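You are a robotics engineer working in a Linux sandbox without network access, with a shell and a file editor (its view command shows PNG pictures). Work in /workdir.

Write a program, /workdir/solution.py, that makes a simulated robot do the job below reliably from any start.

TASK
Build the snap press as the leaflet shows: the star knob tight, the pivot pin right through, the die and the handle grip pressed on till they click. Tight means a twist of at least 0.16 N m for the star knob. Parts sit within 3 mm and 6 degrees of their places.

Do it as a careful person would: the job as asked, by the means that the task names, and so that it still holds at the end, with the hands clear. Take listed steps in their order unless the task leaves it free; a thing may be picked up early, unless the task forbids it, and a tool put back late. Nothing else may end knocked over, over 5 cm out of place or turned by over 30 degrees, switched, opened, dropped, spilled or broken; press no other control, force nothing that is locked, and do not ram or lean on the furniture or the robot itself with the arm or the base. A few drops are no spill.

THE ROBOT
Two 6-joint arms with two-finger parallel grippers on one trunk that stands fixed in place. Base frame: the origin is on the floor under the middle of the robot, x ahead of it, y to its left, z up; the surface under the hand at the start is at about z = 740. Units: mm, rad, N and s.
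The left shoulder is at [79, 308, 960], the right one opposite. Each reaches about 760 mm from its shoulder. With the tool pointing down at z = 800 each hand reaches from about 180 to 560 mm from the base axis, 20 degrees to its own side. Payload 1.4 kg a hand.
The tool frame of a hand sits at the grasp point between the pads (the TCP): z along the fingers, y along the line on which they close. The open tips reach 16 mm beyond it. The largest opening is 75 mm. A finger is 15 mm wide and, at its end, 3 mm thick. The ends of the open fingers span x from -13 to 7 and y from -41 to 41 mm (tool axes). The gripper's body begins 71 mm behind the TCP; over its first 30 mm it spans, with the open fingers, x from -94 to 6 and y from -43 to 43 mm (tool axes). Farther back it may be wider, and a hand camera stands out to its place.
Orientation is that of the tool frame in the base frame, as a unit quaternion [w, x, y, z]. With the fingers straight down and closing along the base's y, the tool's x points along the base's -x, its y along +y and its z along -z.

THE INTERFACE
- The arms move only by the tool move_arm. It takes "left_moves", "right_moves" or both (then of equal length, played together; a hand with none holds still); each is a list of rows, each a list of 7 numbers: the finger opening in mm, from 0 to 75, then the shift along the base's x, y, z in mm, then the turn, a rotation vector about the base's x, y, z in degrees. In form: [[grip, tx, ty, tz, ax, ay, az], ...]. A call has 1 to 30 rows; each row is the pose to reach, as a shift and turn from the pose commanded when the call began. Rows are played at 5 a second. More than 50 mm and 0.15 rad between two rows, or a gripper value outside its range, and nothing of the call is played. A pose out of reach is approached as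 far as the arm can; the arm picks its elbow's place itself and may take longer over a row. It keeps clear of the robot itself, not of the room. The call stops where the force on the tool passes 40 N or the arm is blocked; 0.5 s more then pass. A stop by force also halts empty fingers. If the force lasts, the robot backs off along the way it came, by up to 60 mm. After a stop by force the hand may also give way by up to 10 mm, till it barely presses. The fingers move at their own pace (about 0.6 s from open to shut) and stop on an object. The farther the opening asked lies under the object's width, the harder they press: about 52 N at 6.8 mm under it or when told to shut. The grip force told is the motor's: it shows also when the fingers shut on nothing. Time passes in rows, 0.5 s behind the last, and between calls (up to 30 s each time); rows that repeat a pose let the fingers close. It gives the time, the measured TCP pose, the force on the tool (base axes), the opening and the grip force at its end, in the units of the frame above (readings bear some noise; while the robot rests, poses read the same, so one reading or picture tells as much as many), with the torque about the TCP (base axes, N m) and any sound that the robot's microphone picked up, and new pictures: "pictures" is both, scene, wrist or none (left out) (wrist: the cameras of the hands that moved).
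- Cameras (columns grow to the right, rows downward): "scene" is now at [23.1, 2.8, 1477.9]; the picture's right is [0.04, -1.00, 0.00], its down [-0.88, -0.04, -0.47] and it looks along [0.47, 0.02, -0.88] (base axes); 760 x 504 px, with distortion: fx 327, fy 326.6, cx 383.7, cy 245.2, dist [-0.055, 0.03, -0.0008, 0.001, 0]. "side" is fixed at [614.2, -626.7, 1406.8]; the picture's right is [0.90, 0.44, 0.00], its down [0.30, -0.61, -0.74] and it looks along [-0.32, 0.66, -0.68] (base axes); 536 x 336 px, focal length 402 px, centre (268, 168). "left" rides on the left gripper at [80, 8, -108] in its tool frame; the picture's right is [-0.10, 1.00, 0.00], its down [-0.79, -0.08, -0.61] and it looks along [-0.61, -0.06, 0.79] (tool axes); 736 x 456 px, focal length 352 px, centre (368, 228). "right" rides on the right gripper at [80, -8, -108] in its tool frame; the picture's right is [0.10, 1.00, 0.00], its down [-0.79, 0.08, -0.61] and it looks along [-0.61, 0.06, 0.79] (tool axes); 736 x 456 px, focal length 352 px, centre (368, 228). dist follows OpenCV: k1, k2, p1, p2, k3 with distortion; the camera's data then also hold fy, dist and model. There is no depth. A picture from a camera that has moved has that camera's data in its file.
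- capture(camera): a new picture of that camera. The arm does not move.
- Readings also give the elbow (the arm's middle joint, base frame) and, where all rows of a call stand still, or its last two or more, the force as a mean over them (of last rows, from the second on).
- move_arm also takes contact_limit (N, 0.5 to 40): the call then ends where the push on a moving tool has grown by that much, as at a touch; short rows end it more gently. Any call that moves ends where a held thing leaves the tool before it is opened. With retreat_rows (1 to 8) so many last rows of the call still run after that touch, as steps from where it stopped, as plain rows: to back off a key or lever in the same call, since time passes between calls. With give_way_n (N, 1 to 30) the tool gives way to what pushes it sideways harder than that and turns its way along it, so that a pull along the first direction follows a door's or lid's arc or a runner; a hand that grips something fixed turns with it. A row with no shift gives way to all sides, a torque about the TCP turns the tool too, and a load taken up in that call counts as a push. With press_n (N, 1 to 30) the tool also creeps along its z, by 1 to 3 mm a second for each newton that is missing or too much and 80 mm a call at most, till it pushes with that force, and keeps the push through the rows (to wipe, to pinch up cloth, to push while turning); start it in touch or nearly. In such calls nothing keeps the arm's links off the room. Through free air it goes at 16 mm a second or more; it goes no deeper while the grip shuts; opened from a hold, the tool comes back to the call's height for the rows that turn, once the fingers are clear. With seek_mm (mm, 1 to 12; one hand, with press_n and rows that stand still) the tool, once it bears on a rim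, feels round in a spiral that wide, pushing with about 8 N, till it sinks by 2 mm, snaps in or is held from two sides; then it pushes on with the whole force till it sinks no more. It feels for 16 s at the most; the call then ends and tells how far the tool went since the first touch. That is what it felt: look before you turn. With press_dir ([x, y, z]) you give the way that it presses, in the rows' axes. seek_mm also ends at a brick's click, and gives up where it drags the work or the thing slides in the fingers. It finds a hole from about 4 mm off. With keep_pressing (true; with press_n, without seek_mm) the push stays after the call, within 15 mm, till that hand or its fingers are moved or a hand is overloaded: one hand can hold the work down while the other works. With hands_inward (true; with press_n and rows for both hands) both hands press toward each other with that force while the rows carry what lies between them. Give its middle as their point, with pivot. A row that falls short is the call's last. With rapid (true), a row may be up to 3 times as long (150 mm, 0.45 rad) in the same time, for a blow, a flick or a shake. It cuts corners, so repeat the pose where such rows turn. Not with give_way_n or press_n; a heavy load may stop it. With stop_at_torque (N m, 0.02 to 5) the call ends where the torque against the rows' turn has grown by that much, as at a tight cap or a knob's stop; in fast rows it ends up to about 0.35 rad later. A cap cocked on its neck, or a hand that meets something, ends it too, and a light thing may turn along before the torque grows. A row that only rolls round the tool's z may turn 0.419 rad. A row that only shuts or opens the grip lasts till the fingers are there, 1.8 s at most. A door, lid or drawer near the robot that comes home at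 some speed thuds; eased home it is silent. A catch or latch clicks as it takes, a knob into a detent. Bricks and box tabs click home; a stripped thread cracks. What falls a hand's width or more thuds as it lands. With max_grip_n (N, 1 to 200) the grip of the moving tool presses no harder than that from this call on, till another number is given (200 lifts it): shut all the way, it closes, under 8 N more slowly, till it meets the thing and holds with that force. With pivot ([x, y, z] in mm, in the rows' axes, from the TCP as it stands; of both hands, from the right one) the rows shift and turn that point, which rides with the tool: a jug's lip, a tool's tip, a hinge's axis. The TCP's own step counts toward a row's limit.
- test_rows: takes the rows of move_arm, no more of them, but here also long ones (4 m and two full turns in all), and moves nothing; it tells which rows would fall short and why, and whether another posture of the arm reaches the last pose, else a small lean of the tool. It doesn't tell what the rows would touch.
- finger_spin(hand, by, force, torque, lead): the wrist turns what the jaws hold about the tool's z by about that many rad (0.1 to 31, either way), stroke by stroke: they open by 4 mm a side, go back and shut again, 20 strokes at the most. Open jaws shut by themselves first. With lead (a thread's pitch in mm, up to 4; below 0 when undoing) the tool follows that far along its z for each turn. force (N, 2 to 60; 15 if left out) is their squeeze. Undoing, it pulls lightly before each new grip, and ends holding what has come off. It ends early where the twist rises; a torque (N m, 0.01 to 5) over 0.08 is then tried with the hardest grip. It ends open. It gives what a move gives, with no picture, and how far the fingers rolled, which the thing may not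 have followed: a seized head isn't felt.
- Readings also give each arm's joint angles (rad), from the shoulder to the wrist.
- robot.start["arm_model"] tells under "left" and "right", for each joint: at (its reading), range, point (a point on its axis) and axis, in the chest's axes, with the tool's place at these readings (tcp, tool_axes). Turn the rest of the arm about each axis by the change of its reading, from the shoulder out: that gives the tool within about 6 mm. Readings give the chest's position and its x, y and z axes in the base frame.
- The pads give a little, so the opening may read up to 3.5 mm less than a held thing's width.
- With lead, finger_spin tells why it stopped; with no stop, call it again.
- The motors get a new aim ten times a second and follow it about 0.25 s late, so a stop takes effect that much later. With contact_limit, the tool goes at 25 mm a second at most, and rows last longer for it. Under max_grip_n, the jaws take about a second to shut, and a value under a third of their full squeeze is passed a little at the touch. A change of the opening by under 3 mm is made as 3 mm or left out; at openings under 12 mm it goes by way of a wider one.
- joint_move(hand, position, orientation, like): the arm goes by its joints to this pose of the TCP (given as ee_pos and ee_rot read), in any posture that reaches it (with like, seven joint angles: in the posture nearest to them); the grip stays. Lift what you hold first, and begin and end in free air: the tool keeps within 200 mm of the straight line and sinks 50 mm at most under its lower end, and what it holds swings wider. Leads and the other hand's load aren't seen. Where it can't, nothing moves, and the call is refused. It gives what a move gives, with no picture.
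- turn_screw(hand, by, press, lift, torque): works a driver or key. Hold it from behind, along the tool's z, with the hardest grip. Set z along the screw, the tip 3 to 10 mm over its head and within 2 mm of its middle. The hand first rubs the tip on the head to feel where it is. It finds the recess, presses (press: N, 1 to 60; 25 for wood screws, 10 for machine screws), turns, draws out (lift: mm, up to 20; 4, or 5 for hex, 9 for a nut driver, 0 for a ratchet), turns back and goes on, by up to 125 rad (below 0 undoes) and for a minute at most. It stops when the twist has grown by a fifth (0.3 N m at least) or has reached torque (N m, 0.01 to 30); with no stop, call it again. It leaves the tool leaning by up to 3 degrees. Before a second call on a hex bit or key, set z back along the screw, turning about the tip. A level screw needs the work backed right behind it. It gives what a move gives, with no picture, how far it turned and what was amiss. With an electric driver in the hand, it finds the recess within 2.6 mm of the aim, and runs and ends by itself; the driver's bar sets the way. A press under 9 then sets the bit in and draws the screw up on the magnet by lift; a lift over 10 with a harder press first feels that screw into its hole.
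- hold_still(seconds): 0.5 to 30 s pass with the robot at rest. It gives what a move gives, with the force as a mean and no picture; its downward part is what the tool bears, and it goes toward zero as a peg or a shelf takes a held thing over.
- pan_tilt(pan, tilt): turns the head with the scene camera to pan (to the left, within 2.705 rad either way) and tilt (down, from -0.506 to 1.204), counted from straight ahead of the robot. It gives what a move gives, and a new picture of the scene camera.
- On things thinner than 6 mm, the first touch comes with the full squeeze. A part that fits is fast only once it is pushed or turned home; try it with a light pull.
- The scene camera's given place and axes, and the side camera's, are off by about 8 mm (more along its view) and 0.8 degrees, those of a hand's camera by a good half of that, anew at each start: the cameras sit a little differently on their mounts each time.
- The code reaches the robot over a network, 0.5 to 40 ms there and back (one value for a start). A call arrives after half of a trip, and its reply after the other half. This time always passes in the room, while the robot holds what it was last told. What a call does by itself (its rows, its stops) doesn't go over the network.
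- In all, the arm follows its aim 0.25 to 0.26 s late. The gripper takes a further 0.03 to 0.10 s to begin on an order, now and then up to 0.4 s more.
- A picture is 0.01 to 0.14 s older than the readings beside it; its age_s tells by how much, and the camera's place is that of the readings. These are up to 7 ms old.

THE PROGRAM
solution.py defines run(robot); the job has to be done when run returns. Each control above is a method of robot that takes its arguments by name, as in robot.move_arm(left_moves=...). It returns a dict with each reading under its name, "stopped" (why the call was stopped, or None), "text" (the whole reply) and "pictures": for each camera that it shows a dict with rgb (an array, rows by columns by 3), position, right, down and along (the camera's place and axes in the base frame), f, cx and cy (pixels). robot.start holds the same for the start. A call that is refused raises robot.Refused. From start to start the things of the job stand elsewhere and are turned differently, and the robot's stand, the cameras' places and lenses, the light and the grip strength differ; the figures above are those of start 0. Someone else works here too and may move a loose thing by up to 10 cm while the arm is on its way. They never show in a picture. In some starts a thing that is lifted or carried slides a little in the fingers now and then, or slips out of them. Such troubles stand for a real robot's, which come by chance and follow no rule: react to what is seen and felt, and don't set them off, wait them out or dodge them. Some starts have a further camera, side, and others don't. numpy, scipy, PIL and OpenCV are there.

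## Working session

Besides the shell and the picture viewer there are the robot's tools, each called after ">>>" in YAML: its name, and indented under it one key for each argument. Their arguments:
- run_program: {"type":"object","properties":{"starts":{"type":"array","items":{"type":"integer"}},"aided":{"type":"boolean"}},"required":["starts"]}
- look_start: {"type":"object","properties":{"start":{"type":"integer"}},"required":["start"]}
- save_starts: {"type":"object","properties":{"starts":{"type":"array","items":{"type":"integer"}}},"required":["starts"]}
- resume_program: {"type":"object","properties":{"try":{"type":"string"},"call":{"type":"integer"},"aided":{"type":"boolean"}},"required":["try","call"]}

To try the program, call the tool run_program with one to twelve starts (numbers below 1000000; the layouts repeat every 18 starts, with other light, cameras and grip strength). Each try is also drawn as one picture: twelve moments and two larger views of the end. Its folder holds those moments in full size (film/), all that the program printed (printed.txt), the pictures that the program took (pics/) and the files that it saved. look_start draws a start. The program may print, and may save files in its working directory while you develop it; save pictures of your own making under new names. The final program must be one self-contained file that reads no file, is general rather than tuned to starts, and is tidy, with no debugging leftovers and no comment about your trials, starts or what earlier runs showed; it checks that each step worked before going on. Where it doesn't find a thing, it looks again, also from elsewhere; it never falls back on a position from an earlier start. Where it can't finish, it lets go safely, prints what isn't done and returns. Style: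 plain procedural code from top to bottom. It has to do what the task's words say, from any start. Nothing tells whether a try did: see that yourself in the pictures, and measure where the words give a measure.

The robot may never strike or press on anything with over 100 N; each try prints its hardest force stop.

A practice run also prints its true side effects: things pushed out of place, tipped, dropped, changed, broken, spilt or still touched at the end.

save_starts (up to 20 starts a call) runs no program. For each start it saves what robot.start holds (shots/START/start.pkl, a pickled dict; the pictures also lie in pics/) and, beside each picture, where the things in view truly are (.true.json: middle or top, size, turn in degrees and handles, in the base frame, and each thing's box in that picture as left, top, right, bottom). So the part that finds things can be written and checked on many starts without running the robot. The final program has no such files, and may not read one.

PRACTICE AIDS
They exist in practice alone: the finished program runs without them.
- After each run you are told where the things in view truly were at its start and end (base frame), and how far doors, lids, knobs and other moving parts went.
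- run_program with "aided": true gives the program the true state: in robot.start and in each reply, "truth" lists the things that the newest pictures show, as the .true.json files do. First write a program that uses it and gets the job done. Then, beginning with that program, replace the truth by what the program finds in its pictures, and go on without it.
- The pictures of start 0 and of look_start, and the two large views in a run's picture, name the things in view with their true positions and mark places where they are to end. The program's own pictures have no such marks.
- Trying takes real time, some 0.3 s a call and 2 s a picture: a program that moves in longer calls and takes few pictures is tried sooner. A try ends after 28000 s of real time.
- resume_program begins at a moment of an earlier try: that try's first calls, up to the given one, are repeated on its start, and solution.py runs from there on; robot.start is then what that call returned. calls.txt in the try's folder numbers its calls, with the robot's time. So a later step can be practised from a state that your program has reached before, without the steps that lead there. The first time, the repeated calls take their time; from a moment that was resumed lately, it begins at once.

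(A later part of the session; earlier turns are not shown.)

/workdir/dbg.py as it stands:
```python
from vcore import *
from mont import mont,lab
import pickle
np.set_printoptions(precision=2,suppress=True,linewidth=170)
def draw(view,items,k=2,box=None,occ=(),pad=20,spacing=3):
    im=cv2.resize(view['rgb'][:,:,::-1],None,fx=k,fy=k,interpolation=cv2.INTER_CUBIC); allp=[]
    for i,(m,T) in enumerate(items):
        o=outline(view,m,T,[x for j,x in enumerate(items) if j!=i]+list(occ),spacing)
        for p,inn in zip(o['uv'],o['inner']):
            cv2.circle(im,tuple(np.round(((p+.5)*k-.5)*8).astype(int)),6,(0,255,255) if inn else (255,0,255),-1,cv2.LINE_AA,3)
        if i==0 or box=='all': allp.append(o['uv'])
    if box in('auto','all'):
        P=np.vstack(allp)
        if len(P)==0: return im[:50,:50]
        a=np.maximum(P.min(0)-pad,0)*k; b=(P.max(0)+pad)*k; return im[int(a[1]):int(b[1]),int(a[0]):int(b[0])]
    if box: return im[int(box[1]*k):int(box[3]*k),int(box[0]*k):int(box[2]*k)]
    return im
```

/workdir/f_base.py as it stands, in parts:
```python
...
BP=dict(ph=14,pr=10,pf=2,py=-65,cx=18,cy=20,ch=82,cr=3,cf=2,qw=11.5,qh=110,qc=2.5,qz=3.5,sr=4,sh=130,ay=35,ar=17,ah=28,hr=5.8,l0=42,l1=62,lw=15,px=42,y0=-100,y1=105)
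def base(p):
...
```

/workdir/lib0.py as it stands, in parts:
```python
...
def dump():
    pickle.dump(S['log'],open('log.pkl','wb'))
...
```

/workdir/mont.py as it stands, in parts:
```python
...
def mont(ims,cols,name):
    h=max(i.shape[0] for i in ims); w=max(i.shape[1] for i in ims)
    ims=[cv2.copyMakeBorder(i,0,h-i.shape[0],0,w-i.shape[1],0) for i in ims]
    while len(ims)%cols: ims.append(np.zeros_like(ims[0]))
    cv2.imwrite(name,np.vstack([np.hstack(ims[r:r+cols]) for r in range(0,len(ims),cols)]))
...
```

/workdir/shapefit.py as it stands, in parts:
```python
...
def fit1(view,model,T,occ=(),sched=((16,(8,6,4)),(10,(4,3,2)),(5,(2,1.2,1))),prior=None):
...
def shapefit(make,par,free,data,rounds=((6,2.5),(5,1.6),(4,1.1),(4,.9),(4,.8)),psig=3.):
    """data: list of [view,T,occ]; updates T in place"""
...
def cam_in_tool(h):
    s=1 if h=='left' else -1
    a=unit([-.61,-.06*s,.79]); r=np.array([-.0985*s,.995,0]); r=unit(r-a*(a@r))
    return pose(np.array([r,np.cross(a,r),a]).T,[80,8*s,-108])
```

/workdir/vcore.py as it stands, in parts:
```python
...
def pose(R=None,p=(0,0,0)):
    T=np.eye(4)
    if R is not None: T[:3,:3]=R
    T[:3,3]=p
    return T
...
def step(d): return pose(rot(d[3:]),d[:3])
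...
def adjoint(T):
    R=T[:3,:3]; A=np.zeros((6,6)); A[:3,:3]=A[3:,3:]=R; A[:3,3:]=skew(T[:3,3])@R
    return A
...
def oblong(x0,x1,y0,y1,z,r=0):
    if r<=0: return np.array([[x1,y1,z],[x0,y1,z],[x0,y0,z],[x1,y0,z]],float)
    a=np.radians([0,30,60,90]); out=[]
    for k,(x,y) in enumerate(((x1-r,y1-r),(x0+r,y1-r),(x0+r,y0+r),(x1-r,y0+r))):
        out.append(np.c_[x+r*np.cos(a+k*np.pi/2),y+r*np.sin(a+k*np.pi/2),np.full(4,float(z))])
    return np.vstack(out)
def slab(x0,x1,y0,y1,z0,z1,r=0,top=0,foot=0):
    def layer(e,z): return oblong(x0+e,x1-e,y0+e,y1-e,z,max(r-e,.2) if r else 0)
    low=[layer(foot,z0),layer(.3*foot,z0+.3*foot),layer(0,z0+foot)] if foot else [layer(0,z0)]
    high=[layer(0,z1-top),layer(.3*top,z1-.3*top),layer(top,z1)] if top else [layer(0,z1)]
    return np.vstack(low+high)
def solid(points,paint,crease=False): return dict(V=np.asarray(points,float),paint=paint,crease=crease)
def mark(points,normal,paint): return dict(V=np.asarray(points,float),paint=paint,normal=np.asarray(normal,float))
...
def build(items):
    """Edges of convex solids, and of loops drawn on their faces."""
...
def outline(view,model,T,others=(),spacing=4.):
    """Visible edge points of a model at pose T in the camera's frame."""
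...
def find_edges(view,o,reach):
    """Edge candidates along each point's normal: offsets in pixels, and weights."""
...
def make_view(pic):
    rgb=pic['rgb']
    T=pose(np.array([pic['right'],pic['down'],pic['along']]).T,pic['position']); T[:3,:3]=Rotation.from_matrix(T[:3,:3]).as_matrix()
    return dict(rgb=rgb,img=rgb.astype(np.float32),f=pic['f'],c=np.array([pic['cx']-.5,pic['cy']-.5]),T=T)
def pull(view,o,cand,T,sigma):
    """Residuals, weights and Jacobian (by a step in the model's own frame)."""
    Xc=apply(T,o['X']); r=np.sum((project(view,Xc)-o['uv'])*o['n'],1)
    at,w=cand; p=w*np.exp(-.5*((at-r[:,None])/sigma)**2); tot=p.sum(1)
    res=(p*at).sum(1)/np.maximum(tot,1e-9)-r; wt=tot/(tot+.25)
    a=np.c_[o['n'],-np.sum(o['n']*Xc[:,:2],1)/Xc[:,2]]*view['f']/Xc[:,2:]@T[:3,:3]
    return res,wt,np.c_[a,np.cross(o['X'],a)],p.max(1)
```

View /workdir/v/a.png

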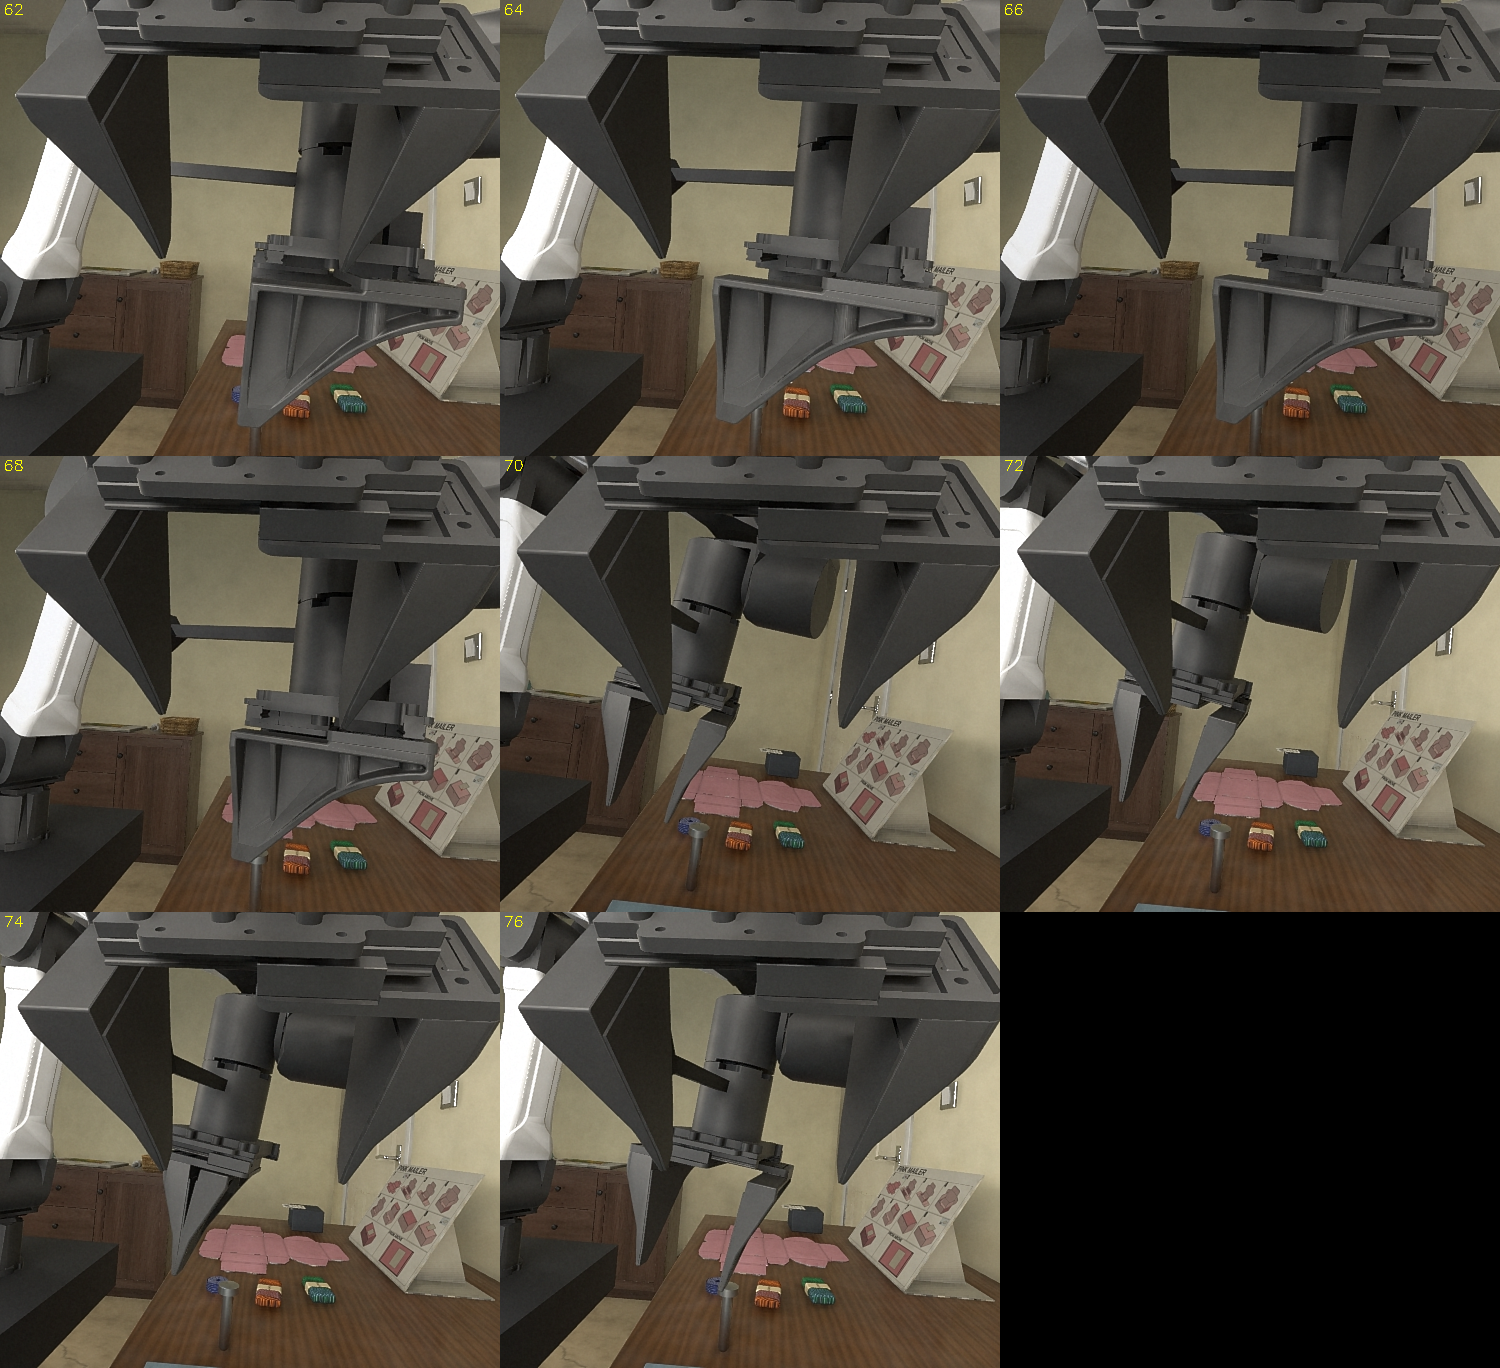

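View /workdir/v/b.png

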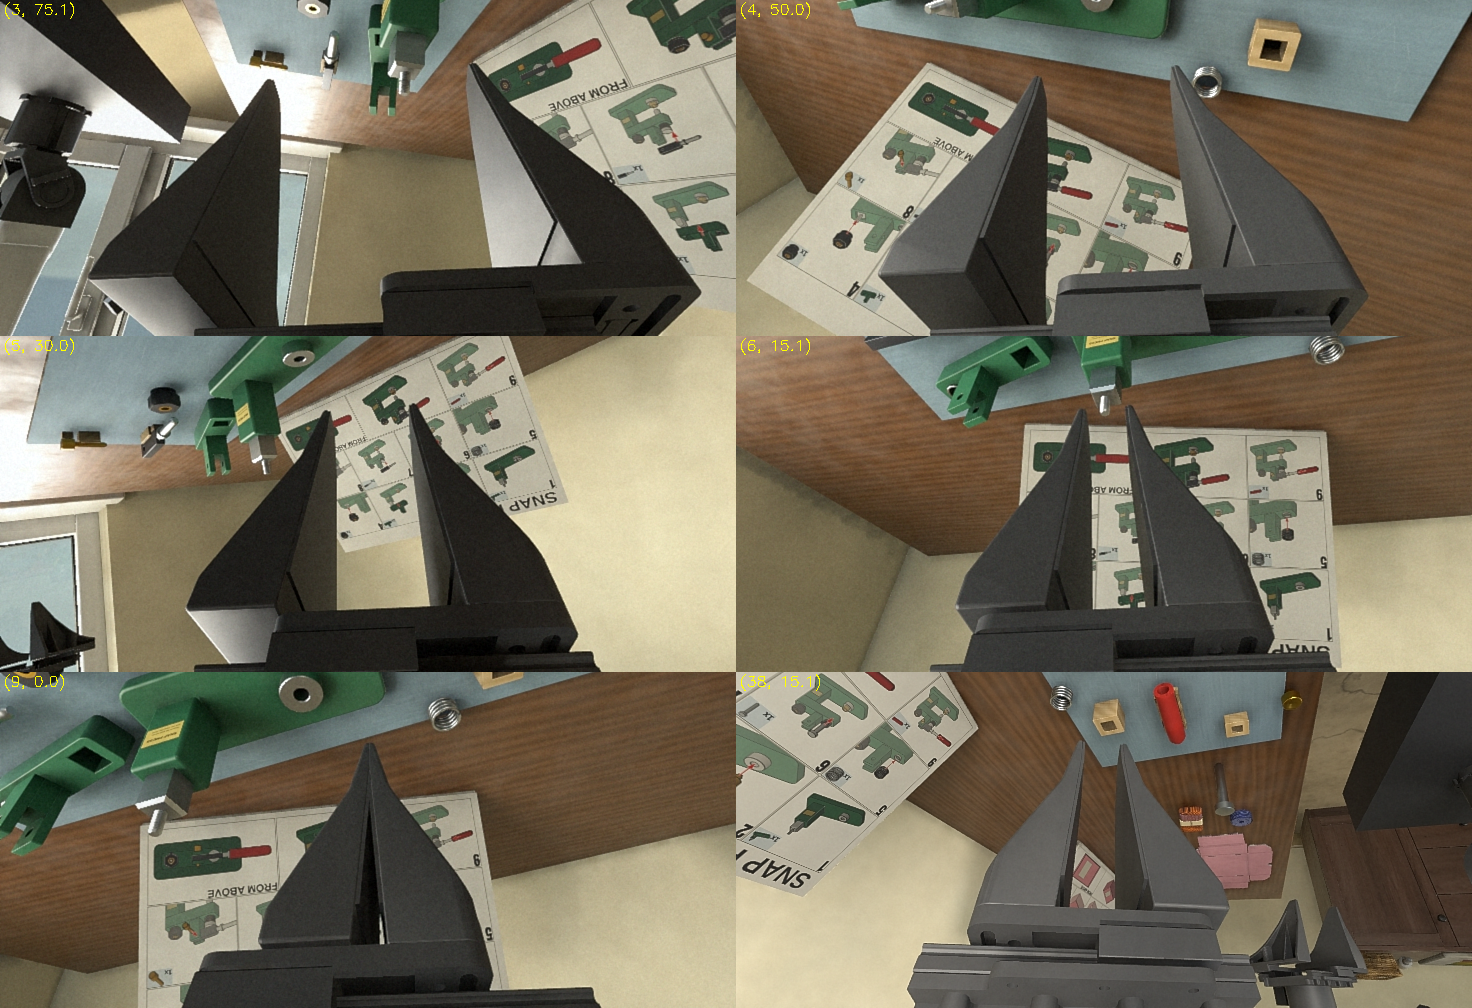

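```bash
cd /workdir
cat > f_fing.py <<'E'
from shapefit import *
ZS=[16,10,0,-14,-28,-42,-56]
FP={}
for k,(xf,xb,yo,yi) in enumerate([(7,1,2,0),(7,-7,3,0),(6.5,-17,5.5,0),(6,-30,11,0),(5.5,-43,16.5,0),(5,-58,22,0),(5,-90,27,0)]):
    FP.update({f'xf{k}':xf,f'xb{k}':xb,f'yo{k}':yo,f'yi{k}':yi})
FP['z0']=16
def finger(p,s):
    sec=[]
    for k,z in enumerate(ZS):
        z=p['z0'] if k==0 else z
        a,b,o,i=p[f'xf{k}'],p[f'xb{k}'],p[f'yo{k}'],p[f'yi{k}']
        sec.append([[a,s*i,z],[a,s*o,z],[b,s*(i+min(3,o*.8)),z],[b,s*i,z]])
    return [solid(sec[k]+sec[k+1],'finger') for k in range(len(ZS)-1)]
def both(p,g):
    out=[]
    for s in(-1,1):
        for it in finger(p,s): it['V']=it['V']+[0,s*g/2,0]; out.append(it)
    out.append(solid(slab(-94,12,-70,70,-110,-54),'none'))
    return out
def load():
    sets=[]
    for r in('006_start3','006_start4','007_start7','007_start14'):
        L=pickle.load(open(f'runs/{r}/log.pkl','rb'))
        for h in('left','right'):
            vs=[(make_view(l[2]['pictures'][h]),min(75,l[3][h+'_grip_width'])) for l in L if l[0]=='cal' and l[1]==h][:12]
            sets.append([h,vs,None])
    for s in range(18):
        if s in(3,4,7,14): continue
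        d=pickle.load(open(f'shots/{s}/start.pkl','rb'))
        for h in('left','right'): sets.append([h,[(make_view(d['pictures'][h]),75)],None])
    return sets
if __name__=='__main__':
    sets=load(); par=dict(FP); free=list(par); p0=np.array([par[k] for k in free])
    Wp=np.diag(1/np.array([4,4,4,.008,.008,.008])**2)
    for st in sets:
        T0=inv(cam_in_tool(st[0])); v,g=st[1][0]
        m=build(both(par,g)); best=max((fit1(v,m,pose(None,[a,b,0])@T0,(),((24,(12,8,6)),(12,(5,3,2))),Wp) for a in(-4,0,4) for b in(-4,0,4)),key=lambda x:x[1]); st[2]=best[0]
    for reach,s in((14,7),(12,5),(8,3),(6,2),(5,1.5),(4,1),(4,.8),(4,.8)):
        V0=np.vstack([i['V'] for i in both(par,0)]); dV=[]
        for k in free:
            q=dict(par); q[k]+=.02; dV.append((np.vstack([i['V'] for i in both(q,0)])-V0)/.02)
        dV=np.array(dV); obs=[]
        for h,vs,T in sets:
            ob=[]
            for v,g in vs:
                m=build(both(par,g)); o=outline(v,m,T,(),5); e=m['E'][o['e']]
                o['dX']=dV[:,e[:,0]]*(1-o['t'][:,None])+dV[:,e[:,1]]*o['t'][:,None]; ob.append((v,o,find_edges(v,o,reach)))
            obs.append(ob)
        for it in range(4):
            n=len(free); Hs=np.eye(n)/4**2; gs=-(np.array([par[k] for k in free])-p0)/4**2; back=[]; sc=[]
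            for st,ob in zip(sets,obs):
                A=Wp.copy(); ga=-Wp@gap(inv(cam_in_tool(st[0])),st[2]); B=np.zeros((6,n))
                # prior is on the camera's own pose
                Ad=-adjoint(st[2]); A=Ad.T@Wp@Ad; ga=-Ad.T@Wp@gap(cam_in_tool(st[0]),inv(st[2]))
                for v,o,c in ob:
                    r,w,J,p=pull(v,o,c,st[2],s); w=w/(s*s+1); Jp=np.einsum('ij,kij->ik',J[:,:3],o['dX'])
                    A+=J.T@(J*w[:,None]); B+=J.T@(Jp*w[:,None]); ga+=J.T@(w*r); Hs+=Jp.T@(Jp*w[:,None]); gs+=Jp.T@(w*r)
                sc.append(p.mean()); Ai=np.linalg.inv(A); Hs-=B.T@Ai@B; gs-=B.T@Ai@ga; back.append((Ai,B,ga))
            dp=np.linalg.solve(Hs,gs)
            for k,x in zip(free,dp): par[k]+=x
            for st,ob,(Ai,B,ga) in zip(sets,obs,back):
                st[2]=st[2]@step(Ai@(ga-B@dp))
                for v,o,c in ob: o['X']=o['X']+np.einsum('k,kij->ij',dp,o['dX'])
    for k in range(7): print(ZS[k],[round(float(par[f'{a}{k}']),2) for a in('xf','xb','yo','yi')])
    print(par['z0'],np.array(sc))
    G=np.array([gap(cam_in_tool(st[0]),inv(st[2]))*[1,1,1,57.3,57.3,57.3] for st in sets]); print(G[:8],G.mean(0),G.std(0))
    pickle.dump((par,[(st[0],st[2]) for st in sets]),open('v/fing.pkl','wb'))
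    mont([draw(v,[(build(both(par,g)),sets[i][2])],1.3,(70,150,660,440)) for i,j in((0,0),(1,2),(2,4),(6,5)) for v,g in [sets[i][1][j]]],2,'v/a.png')
E
time python3 f_fing.py
```

```text
16 [3.45, -3.31, 3.43, 0.02]
10 [3.26, -7.43, 3.09, 0.49]
0 [4.56, -12.98, 4.24, -0.31]
-14 [3.67, -25.36, 7.05, 0.19]
-28 [5.56, -35.43, 10.34, 0.67]
-42 [4.82, -58.1, 17.19, 2.94]
-56 [5.45, -90.0, 22.39, 1.46]
8.435063052331687 [0.16 0.13 0.13 0.12 0.1  0.07 0.1  0.1  0.48 0.54 0.57 0.52 0.42 0.47 0.68 0.58 0.54 0.6  0.56 0.56 0.53 0.44 0.48 0.41 0.58 0.54 0.44 0.41 0.49 0.42 0.56 0.57 0.41
 0.34 0.54 0.64]
[[  1.75   1.2   -3.69  -0.3    0.52   0.41]
 [ -2.57   5.48  -2.79  -0.32   0.23  -0.13]
 [ -3.86   0.5    0.77   0.01  -0.14   0.11]
 [ -1.8   -0.52 -10.93  -0.09  -0.23  -0.19]
 [  3.92   2.29  -2.64  -0.51  -0.04   0.06]
 [  2.16   7.42  -7.28  -0.53  -0.29   0.16]
 [ -1.39   2.33   3.57  -0.25   0.16  -0.37]
 [ -0.13   3.76 -11.91  -0.39   0.38   0.53]] [-0.07  3.99 -5.07 -0.24  0.   -0.02] [2.56 3.2  5.68 0.21 0.17 0.23]
real	0m13.464s
user	0m12.759s
sys	0m0.831s
```

View /workdir/v/a.png

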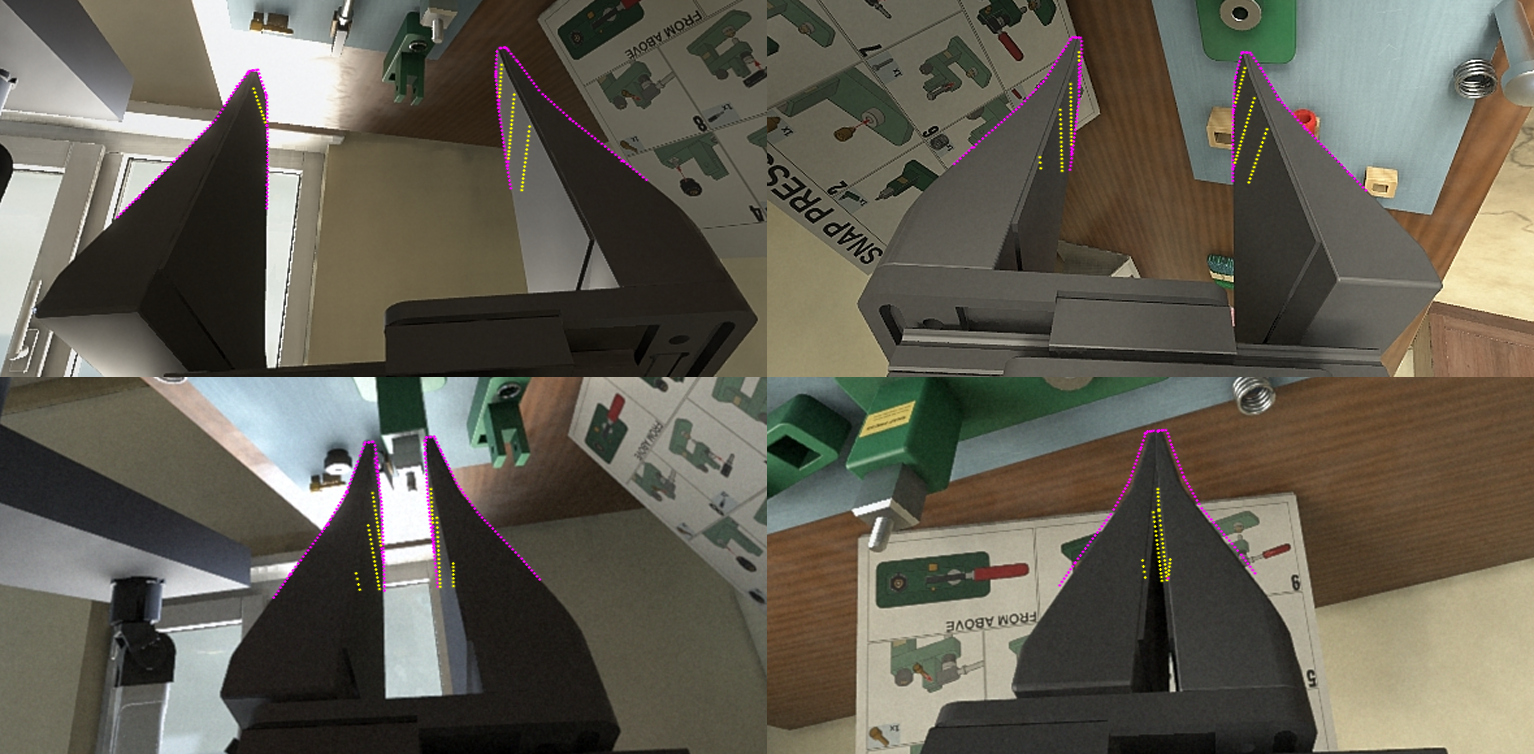

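```bash
cd /workdir; python3 - <<'E'
s=open('f_fing.py').read()
s=s.replace("ZS=[16,10,0,-14,-28,-42,-56]","ZS=[9,2,-8,-20,-35,-52,-68]")
s=s.replace("[(7,1,2,0),(7,-7,3,0),(6.5,-17,5.5,0),(6,-30,11,0),(5.5,-43,16.5,0),(5,-58,22,0),(5,-90,27,0)]","[(4,-2,2,0),(4,-9,3,0),(4,-17,5.5,0),(4,-28,10,0),(4,-42,15.5,1),(4,-62,21,2),(4,-90,24,3)]")
s=s.replace("FP['z0']=16","FP['z0']=9").replace("-110,-54)","-110,-68.5)").replace("slab(-94,12","slab(-94,4")
s=s.replace("o=outline(v,m,T,(),5); e","o=outline(v,m,T,(),5); o={k:x[~o['inner']] for k,x in o.items()}; e")
s=s.replace("Hs=np.eye(n)/4**2; gs=-(np.array([par[k] for k in free])-p0)/4**2","Hs=np.eye(n)/2**2; gs=-(np.array([par[k] for k in free])-p0)/8**2")
s=s.replace("sc.append(p.mean())","sc.append(np.mean([pull(v,o,c,st[2],s)[3].mean() for v,o,c in ob]))")
s=s.replace("(4,.8),(4,.8))","(4,1),(4,1),(4,.8),(4,.8),(4,.8))")
open('f_fing.py','w').write(s)
E
time python3 f_fing.py
```

```text
9 [3.08, -6.34, 1.53, -0.2]
2 [5.52, -6.59, 2.04, -0.46]
-8 [3.84, -17.64, 5.23, -0.13]
-20 [3.74, -28.07, 7.25, 0.47]
-35 [4.66, -41.21, 12.42, 1.36]
-52 [4.1, -60.55, 20.41, 3.15]
-68 [4.87, -94.68, 25.92, 2.73]
3.898065438979308 [0.54 0.54 0.59 0.54 0.63 0.51 0.62 0.6  0.59 0.69 0.67 0.68 0.54 0.58 0.83 0.77 0.67 0.73 0.67 0.73 0.6  0.55 0.56 0.53 0.72 0.74 0.56 0.56 0.62 0.47 0.73 0.72 0.51
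 0.43 0.69 0.79]
[[  2.21   3.03  -6.25  -0.61   0.33   0.38]
 [ -3.42   7.88  -5.4   -0.35   0.57  -0.14]
 [ -3.56   2.39  -1.86  -0.3   -0.26   0.09]
 [ -2.3    1.07 -13.61  -0.53  -0.05  -0.22]
 [  4.67   4.39  -5.31  -0.71  -0.34   0.05]
 [  2.16   9.59  -9.94  -0.67  -0.29   0.24]
 [ -1.05   4.51   0.98  -0.4    0.02  -0.42]
 [ -0.23   5.62 -14.64  -0.69   0.42   0.62]] [-0.1   6.29 -7.93 -0.37  0.01 -0.03] [2.69 3.44 5.71 0.21 0.2  0.25]
real	0m19.835s
user	0m19.016s
sys	0m0.645s
```

View /workdir/v/a.png

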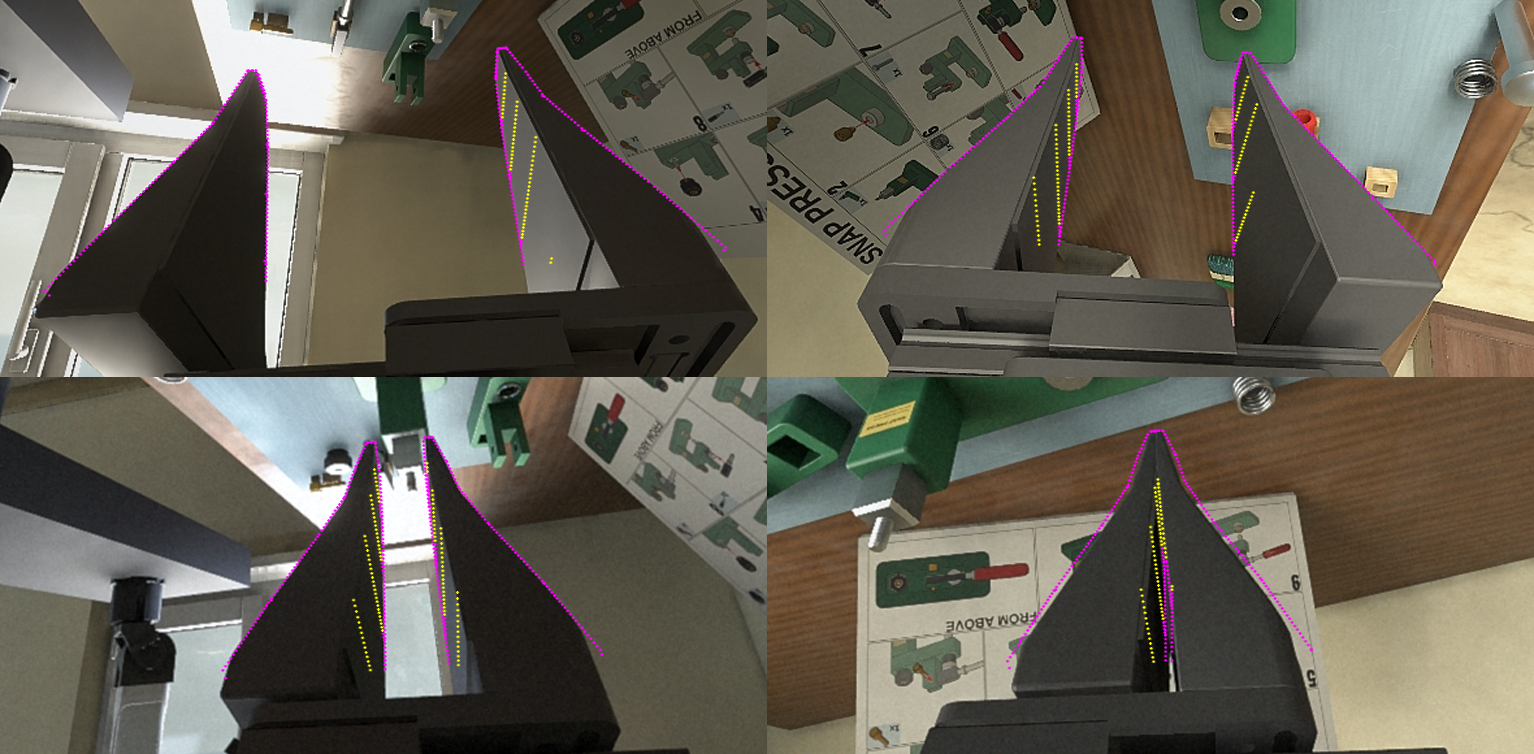

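```bash
cd /workdir; python3 - <<'E'
s=open('f_fing.py').read()
s=s.replace("ZS=[9,2,-8,-20,-35,-52,-68]","ZS=[14,9,1,-10,-24,-42,-56]")
s=s.replace("[(4,-2,2,0),(4,-9,3,0),(4,-17,5.5,0),(4,-28,10,0),(4,-42,15.5,1),(4,-62,21,2),(4,-90,24,3)]","[(4,-4,1.5,0),(4,-9,2.5,0),(4,-17,4.5,0),(4,-28,7.5,0),(4,-41,12.5,1),(4,-60,20,2),(4,-90,25,3)]")
s=s.replace("FP['z0']=9","FP['z0']=14; FP['dz']=0").replace("-110,-68.5)","-110,-66)")
s=s.replace("z=p['z0'] if k==0 else z","z=(p['z0'] if k==0 else z)+p['dz']")
s=s.replace("and l[1]==h][:12]","and l[1]==h and l[3][h+'_grip_width']>5][:15]").replace("print(par['z0'],","print(par['z0'],par['dz'],").replace("(6,5))","(6,3))")
open('f_fing.py','w').write(s)
E
time python3 f_fing.py
```

```text
14 [3.87, -5.46, 3.27, -0.32]
9 [5.67, -5.69, 2.27, -0.38]
1 [4.43, -14.34, 4.78, -0.21]
-10 [3.99, -23.99, 6.64, 0.18]
-24 [5.09, -36.15, 10.5, 1.0]
-42 [5.17, -55.25, 18.24, 2.73]
-56 [3.32, -133.34, 25.91, -0.6]
9.798405680740508 4.016518493966271 [0.56 0.55 0.61 0.56 0.67 0.56 0.63 0.63 0.58 0.66 0.63 0.63 0.5  0.53 0.78 0.71 0.64 0.68 0.63 0.67 0.57 0.51 0.54 0.47 0.65 0.7  0.54 0.54 0.59 0.46 0.71 0.66 0.47
 0.4  0.65 0.73]
[[ 2.15 -3.55  1.55 -0.53  0.33  0.37]
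 [-3.12  1.31  2.34 -0.27  0.49 -0.08]
 [-3.72 -4.13  5.92 -0.18 -0.22  0.07]
 [-2.02 -5.67 -5.78 -0.51 -0.12 -0.15]
 [ 4.51 -2.32  2.56 -0.68 -0.31  0.02]
 [ 2.51  2.96 -2.04 -0.59 -0.4   0.28]
 [-1.26 -2.22  8.78 -0.4   0.09 -0.43]
 [ 0.04 -1.05 -6.77 -0.65  0.35  0.66]] [-0.06 -0.17 -0.18 -0.23 -0.   -0.02] [2.65 3.44 5.71 0.23 0.2  0.26]
real	0m17.509s
user	0m17.089s
sys	0m0.615s
```

View /workdir/v/a.png

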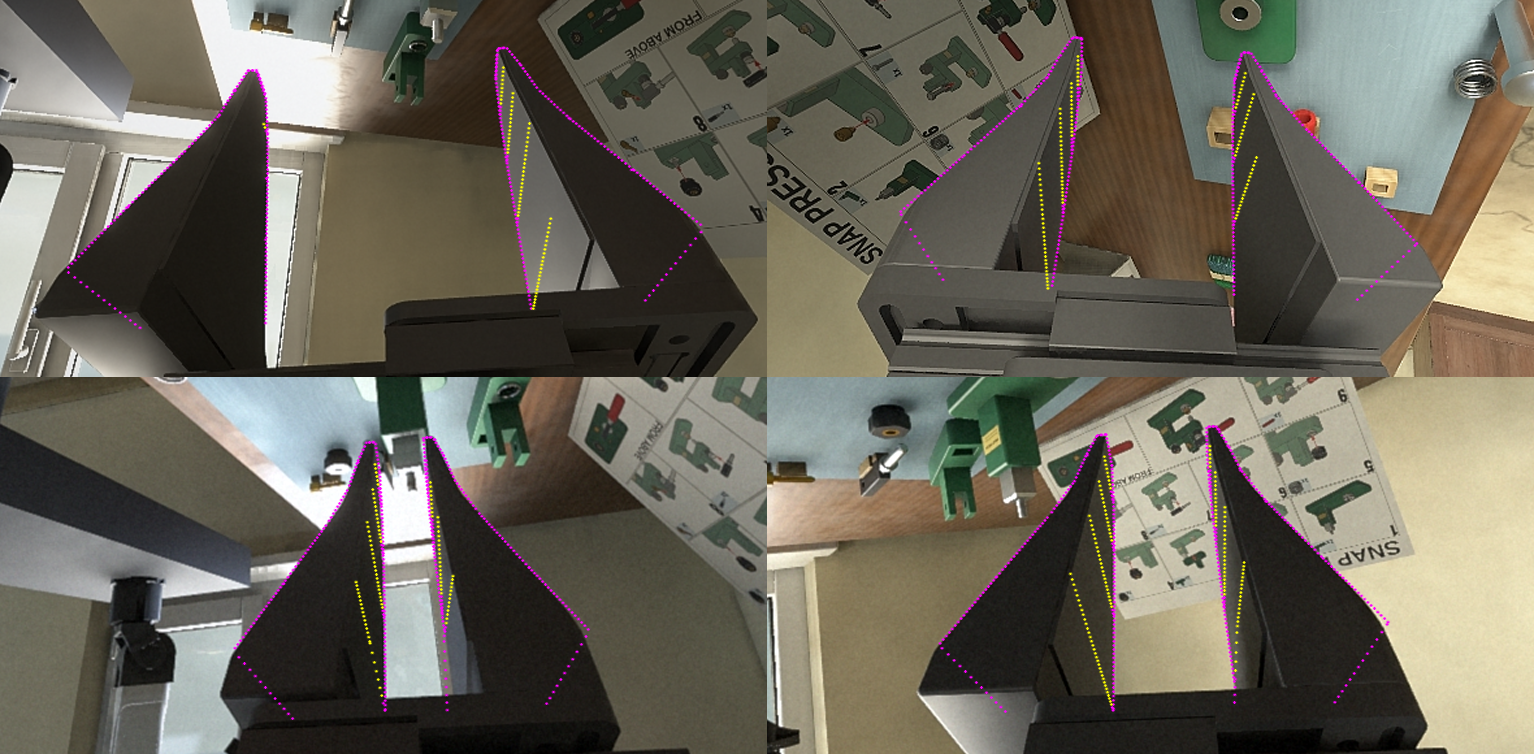

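```bash
cd /workdir; cat > f_kin.py <<'E'
from f_base import *
import f_fing
BP.update(ph=14.5,pr=13,pf=3.5,py=-60,cx=19.2,cy=19.2,ch=84,cr=4.4,cf=3.5,qw=11,qh=112,qc=2,qz=3,sr=3.9,sh=129.5,ay=40,ar=17.2,ah=27.6,hr=5.9,l0=43.8,l1=62.8,lw=15.3,bx0=-190,bx1=90,by0=-330,by1=330)
def press(p):
    t=np.linspace(0,1,12,endpoint=False)[:,None]; C=oblong(p['bx0'],p['bx1'],p['by0'],p['by1'],0)
    return base(p)+[mark(np.vstack([C[i]*(1-t)+C[(i+1)%4]*t for i in range(4)]),[0,0,1],'board')]
RUNS={'006_start3':(485,0),'006_start4':(485,0),'007_start7':(485,50),'007_start14':(435,0)}
if __name__=='__main__':
    fp,mounts=pickle.load(open('v/fing.pkl','rb')); m=build(press(BP)); out=[]; data=[]
    for ri,(r,xy) in enumerate(RUNS.items()):
        L=pickle.load(open(f'runs/{r}/log.pkl','rb')); W=pose(None,[*xy,749])
        for i,l in enumerate(L):
            if l[0] not in('cal','small'): continue
            h=l[1]; v=make_view(l[2]['pictures'][h]); Tm=mounts[ri*2+(h=='right')][1]
            occ=[(build(f_fing.both(fp,l[3][h+'_grip_width'])),Tm)]
            T0=Tm@cam_in_tool(h)@inv(v['T'])@W
            c=[fit1(v,m,pose(rot([a,b,0]))@T0,occ,((20,(10,7,5)),(10,(4,3,2)),(5,(2,1.2,1)))) for a in(-.06,0,.06) for b in(-.06,0,.06)]
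            T,s,H=max(c,key=lambda x:x[1]); data.append([v,T,occ]); out.append(dict(run=r,h=h,i=i,name=l[0],rd=l[3],cmd=l[4],Tm=Tm,W=W,Tr=v['T']))
    ok=[d for d in data if fit1(d[0],m,d[1],d[2],((4,(1,)),))[1]>.5]
    P=shapefit(press,BP,[k for k in BP if k not in('y0','y1','py')],ok[::2],((4,1),(4,.8),(4,.8)))
    m=build(press(P))
    for d,o in zip(data,out):
        o['T'],o['s'],o['H']=fit1(d[0],m,d[1],d[2],((4,(1.2,1)),(4,(1,.8))),np.diag(1/np.array([50,50,50,.3,.3,.3])**2))
    pickle.dump((out,P),open('v/kin.pkl','wb'))
    for o in out[:60:2]: print(o['h'],o['i'],round(o['s'],2),gap(o['Tr']@inv(cam_in_tool(o['h'])),o['W']@inv(o['T'])@o['Tm'])*[1,1,1,57.3,57.3,57.3])
E
time python3 f_kin.py
```

```text
ph=15.29(0.06) pr=12.93(0.09) pf=2.27(0.11) cx=19.23(0.04) cy=19.18(0.04) ch=84.54(0.07) cr=3.75(0.13) cf=3.49(0.11) qw=11.08(0.02) qh=112.67(0.07) qc=1.83(0.03) qz=3.27(0.12) sr=3.82(0.03) sh=129.98(0.09) ay=40.52(0.03) ar=16.89(0.02) ah=28.71(0.05) hr=6.13(0.03) l0=44.72(0.08) l1=63.23(0.08) lw=15.29(0.04) px=41.52(0.02) bx0=-190.86(0.06) bx1=88.67(0.05) by0=-330.34(0.15) by1=329.65(0.15)
[0.61 0.63 0.49 0.49 0.66 0.66 0.63 0.7  0.63 0.69 0.69 0.57 0.58 0.55 0.71 0.76 0.71 0.73 0.71 0.66 0.72 0.78 0.71 0.71 0.72 0.72 0.76 0.73 0.73 0.77 0.57 0.63 0.6
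 0.66 0.63 0.62 0.62 0.59 0.7  0.68 0.56 0.51 0.69 0.64 0.71 0.73 0.72 0.7  0.68 0.68 0.74 0.67 0.73 0.67 0.72 0.74 0.72 0.74 0.62 0.77 0.59 0.79 0.69 0.75 0.75 0.6
 0.76 0.63 0.72 0.69 0.74 0.73 0.58 0.71 0.78 0.78 0.71 0.63 0.72 0.68 0.68 0.62 0.63 0.74 0.65 0.65 0.67 0.56 0.64 0.71 0.7  0.67 0.72 0.72 0.6  0.75 0.63 0.62 0.7
 0.56 0.67 0.68 0.63 0.78 0.76 0.74 0.74 0.75 0.76 0.76 0.71 0.72 0.75 0.78 0.7  0.65]
left 2 0.61 [-0.23 -0.02 -0.67 -2.43 -0.09  1.59]
left 4 0.63 [-2.08 -2.25 -4.25 -1.85 -1.33  0.13]
left 6 0.5 [-0.02  1.18 -0.16 -1.81  1.5   1.62]
left 8 0.49 [ 0.52  1.04 -0.43 -1.88  1.5   1.59]
left 10 0.65 [-0.2  -1.14  0.24 -1.77 -1.51  0.99]
left 12 0.66 [ 4.17 -6.13 -2.24  0.25 -2.4   0.73]
left 14 0.63 [ 0.1   1.89 -3.58 -2.05  1.33  0.91]
left 16 0.7 [ 8.61 -8.12 -7.75  1.41 -1.84 -0.62]
left 18 0.63 [-1.57 -6.03 -3.84 -1.47 -2.16  0.88]
left 20 0.69 [  1.57 -10.04  -5.17  -0.48  -2.38   0.04]
left 22 0.68 [  2.   -11.17  -5.69  -0.43  -2.39   0.15]
left 24 0.57 [-5.22 -4.31 -3.64 -2.11 -1.08  0.98]
left 26 0.58 [-3.15 -0.49 -5.21 -2.41 -0.22  0.82]
left 28 0.56 [-2.19  0.39 -5.44 -2.38  0.01  1.22]
left 30 0.71 [ 3.31 -4.06 -3.5   0.26 -2.42  0.87]
right 32 0.77 [ 4.85 -0.57  1.83 -1.38  3.42 -1.86]
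right 34 0.71 [ 1.92 -3.59 -0.04  1.75  3.31 -2.81]
right 36 0.72 [ 3.11 -3.82  2.27  2.95  2.29 -2.77]
right 38 0.73 [ 2.94 -3.24  2.52  2.9   2.3  -2.85]
right 40 0.66 [ 3.83 -1.36  3.44  1.31  3.49 -2.4 ]
right 42 0.72 [ 3.9  -3.93  3.49  3.43  0.47 -2.95]
right 44 0.79 [ 2.67  0.22  5.04 -1.94  3.09 -1.83]
right 46 0.71 [ 0.28 -3.85 -0.16  3.09 -1.25 -3.1 ]
right 48 0.71 [ 1.93 -3.07 -0.17  3.11  1.69 -2.9 ]
right 50 0.73 [-1.12 -2.59  0.1   2.48 -2.5  -3.19]
right 52 0.72 [-1.18 -2.75  0.    2.56 -2.47 -3.18]
right 54 0.76 [ 1.64 -2.53  4.52  3.92  0.72 -2.79]
right 56 0.73 [ 1.61 -4.05  0.44  3.46  0.31 -2.99]
right 58 0.73 [ 1.6  -1.69  1.89  2.58 -2.36 -3.33]
right 60 0.77 [ 2.13 -2.24  1.56  3.53  1.13 -2.98]/workdir/vcore.py:137: RuntimeWarning: invalid value encountered in divide
  rel=mid/(12+.12*np.maximum(cin.mean(2),cout.mean(2))); w=rel**2/(rel**2+.25)*((mid>=lo)&(mid>hi))*ramp(mid/cv2.dilate(g,np.ones((1,13),np.uint8))[:,m:-m],.1,.6)

real	0m55.809s
user	0m54.438s
sys	0m1.568s
```

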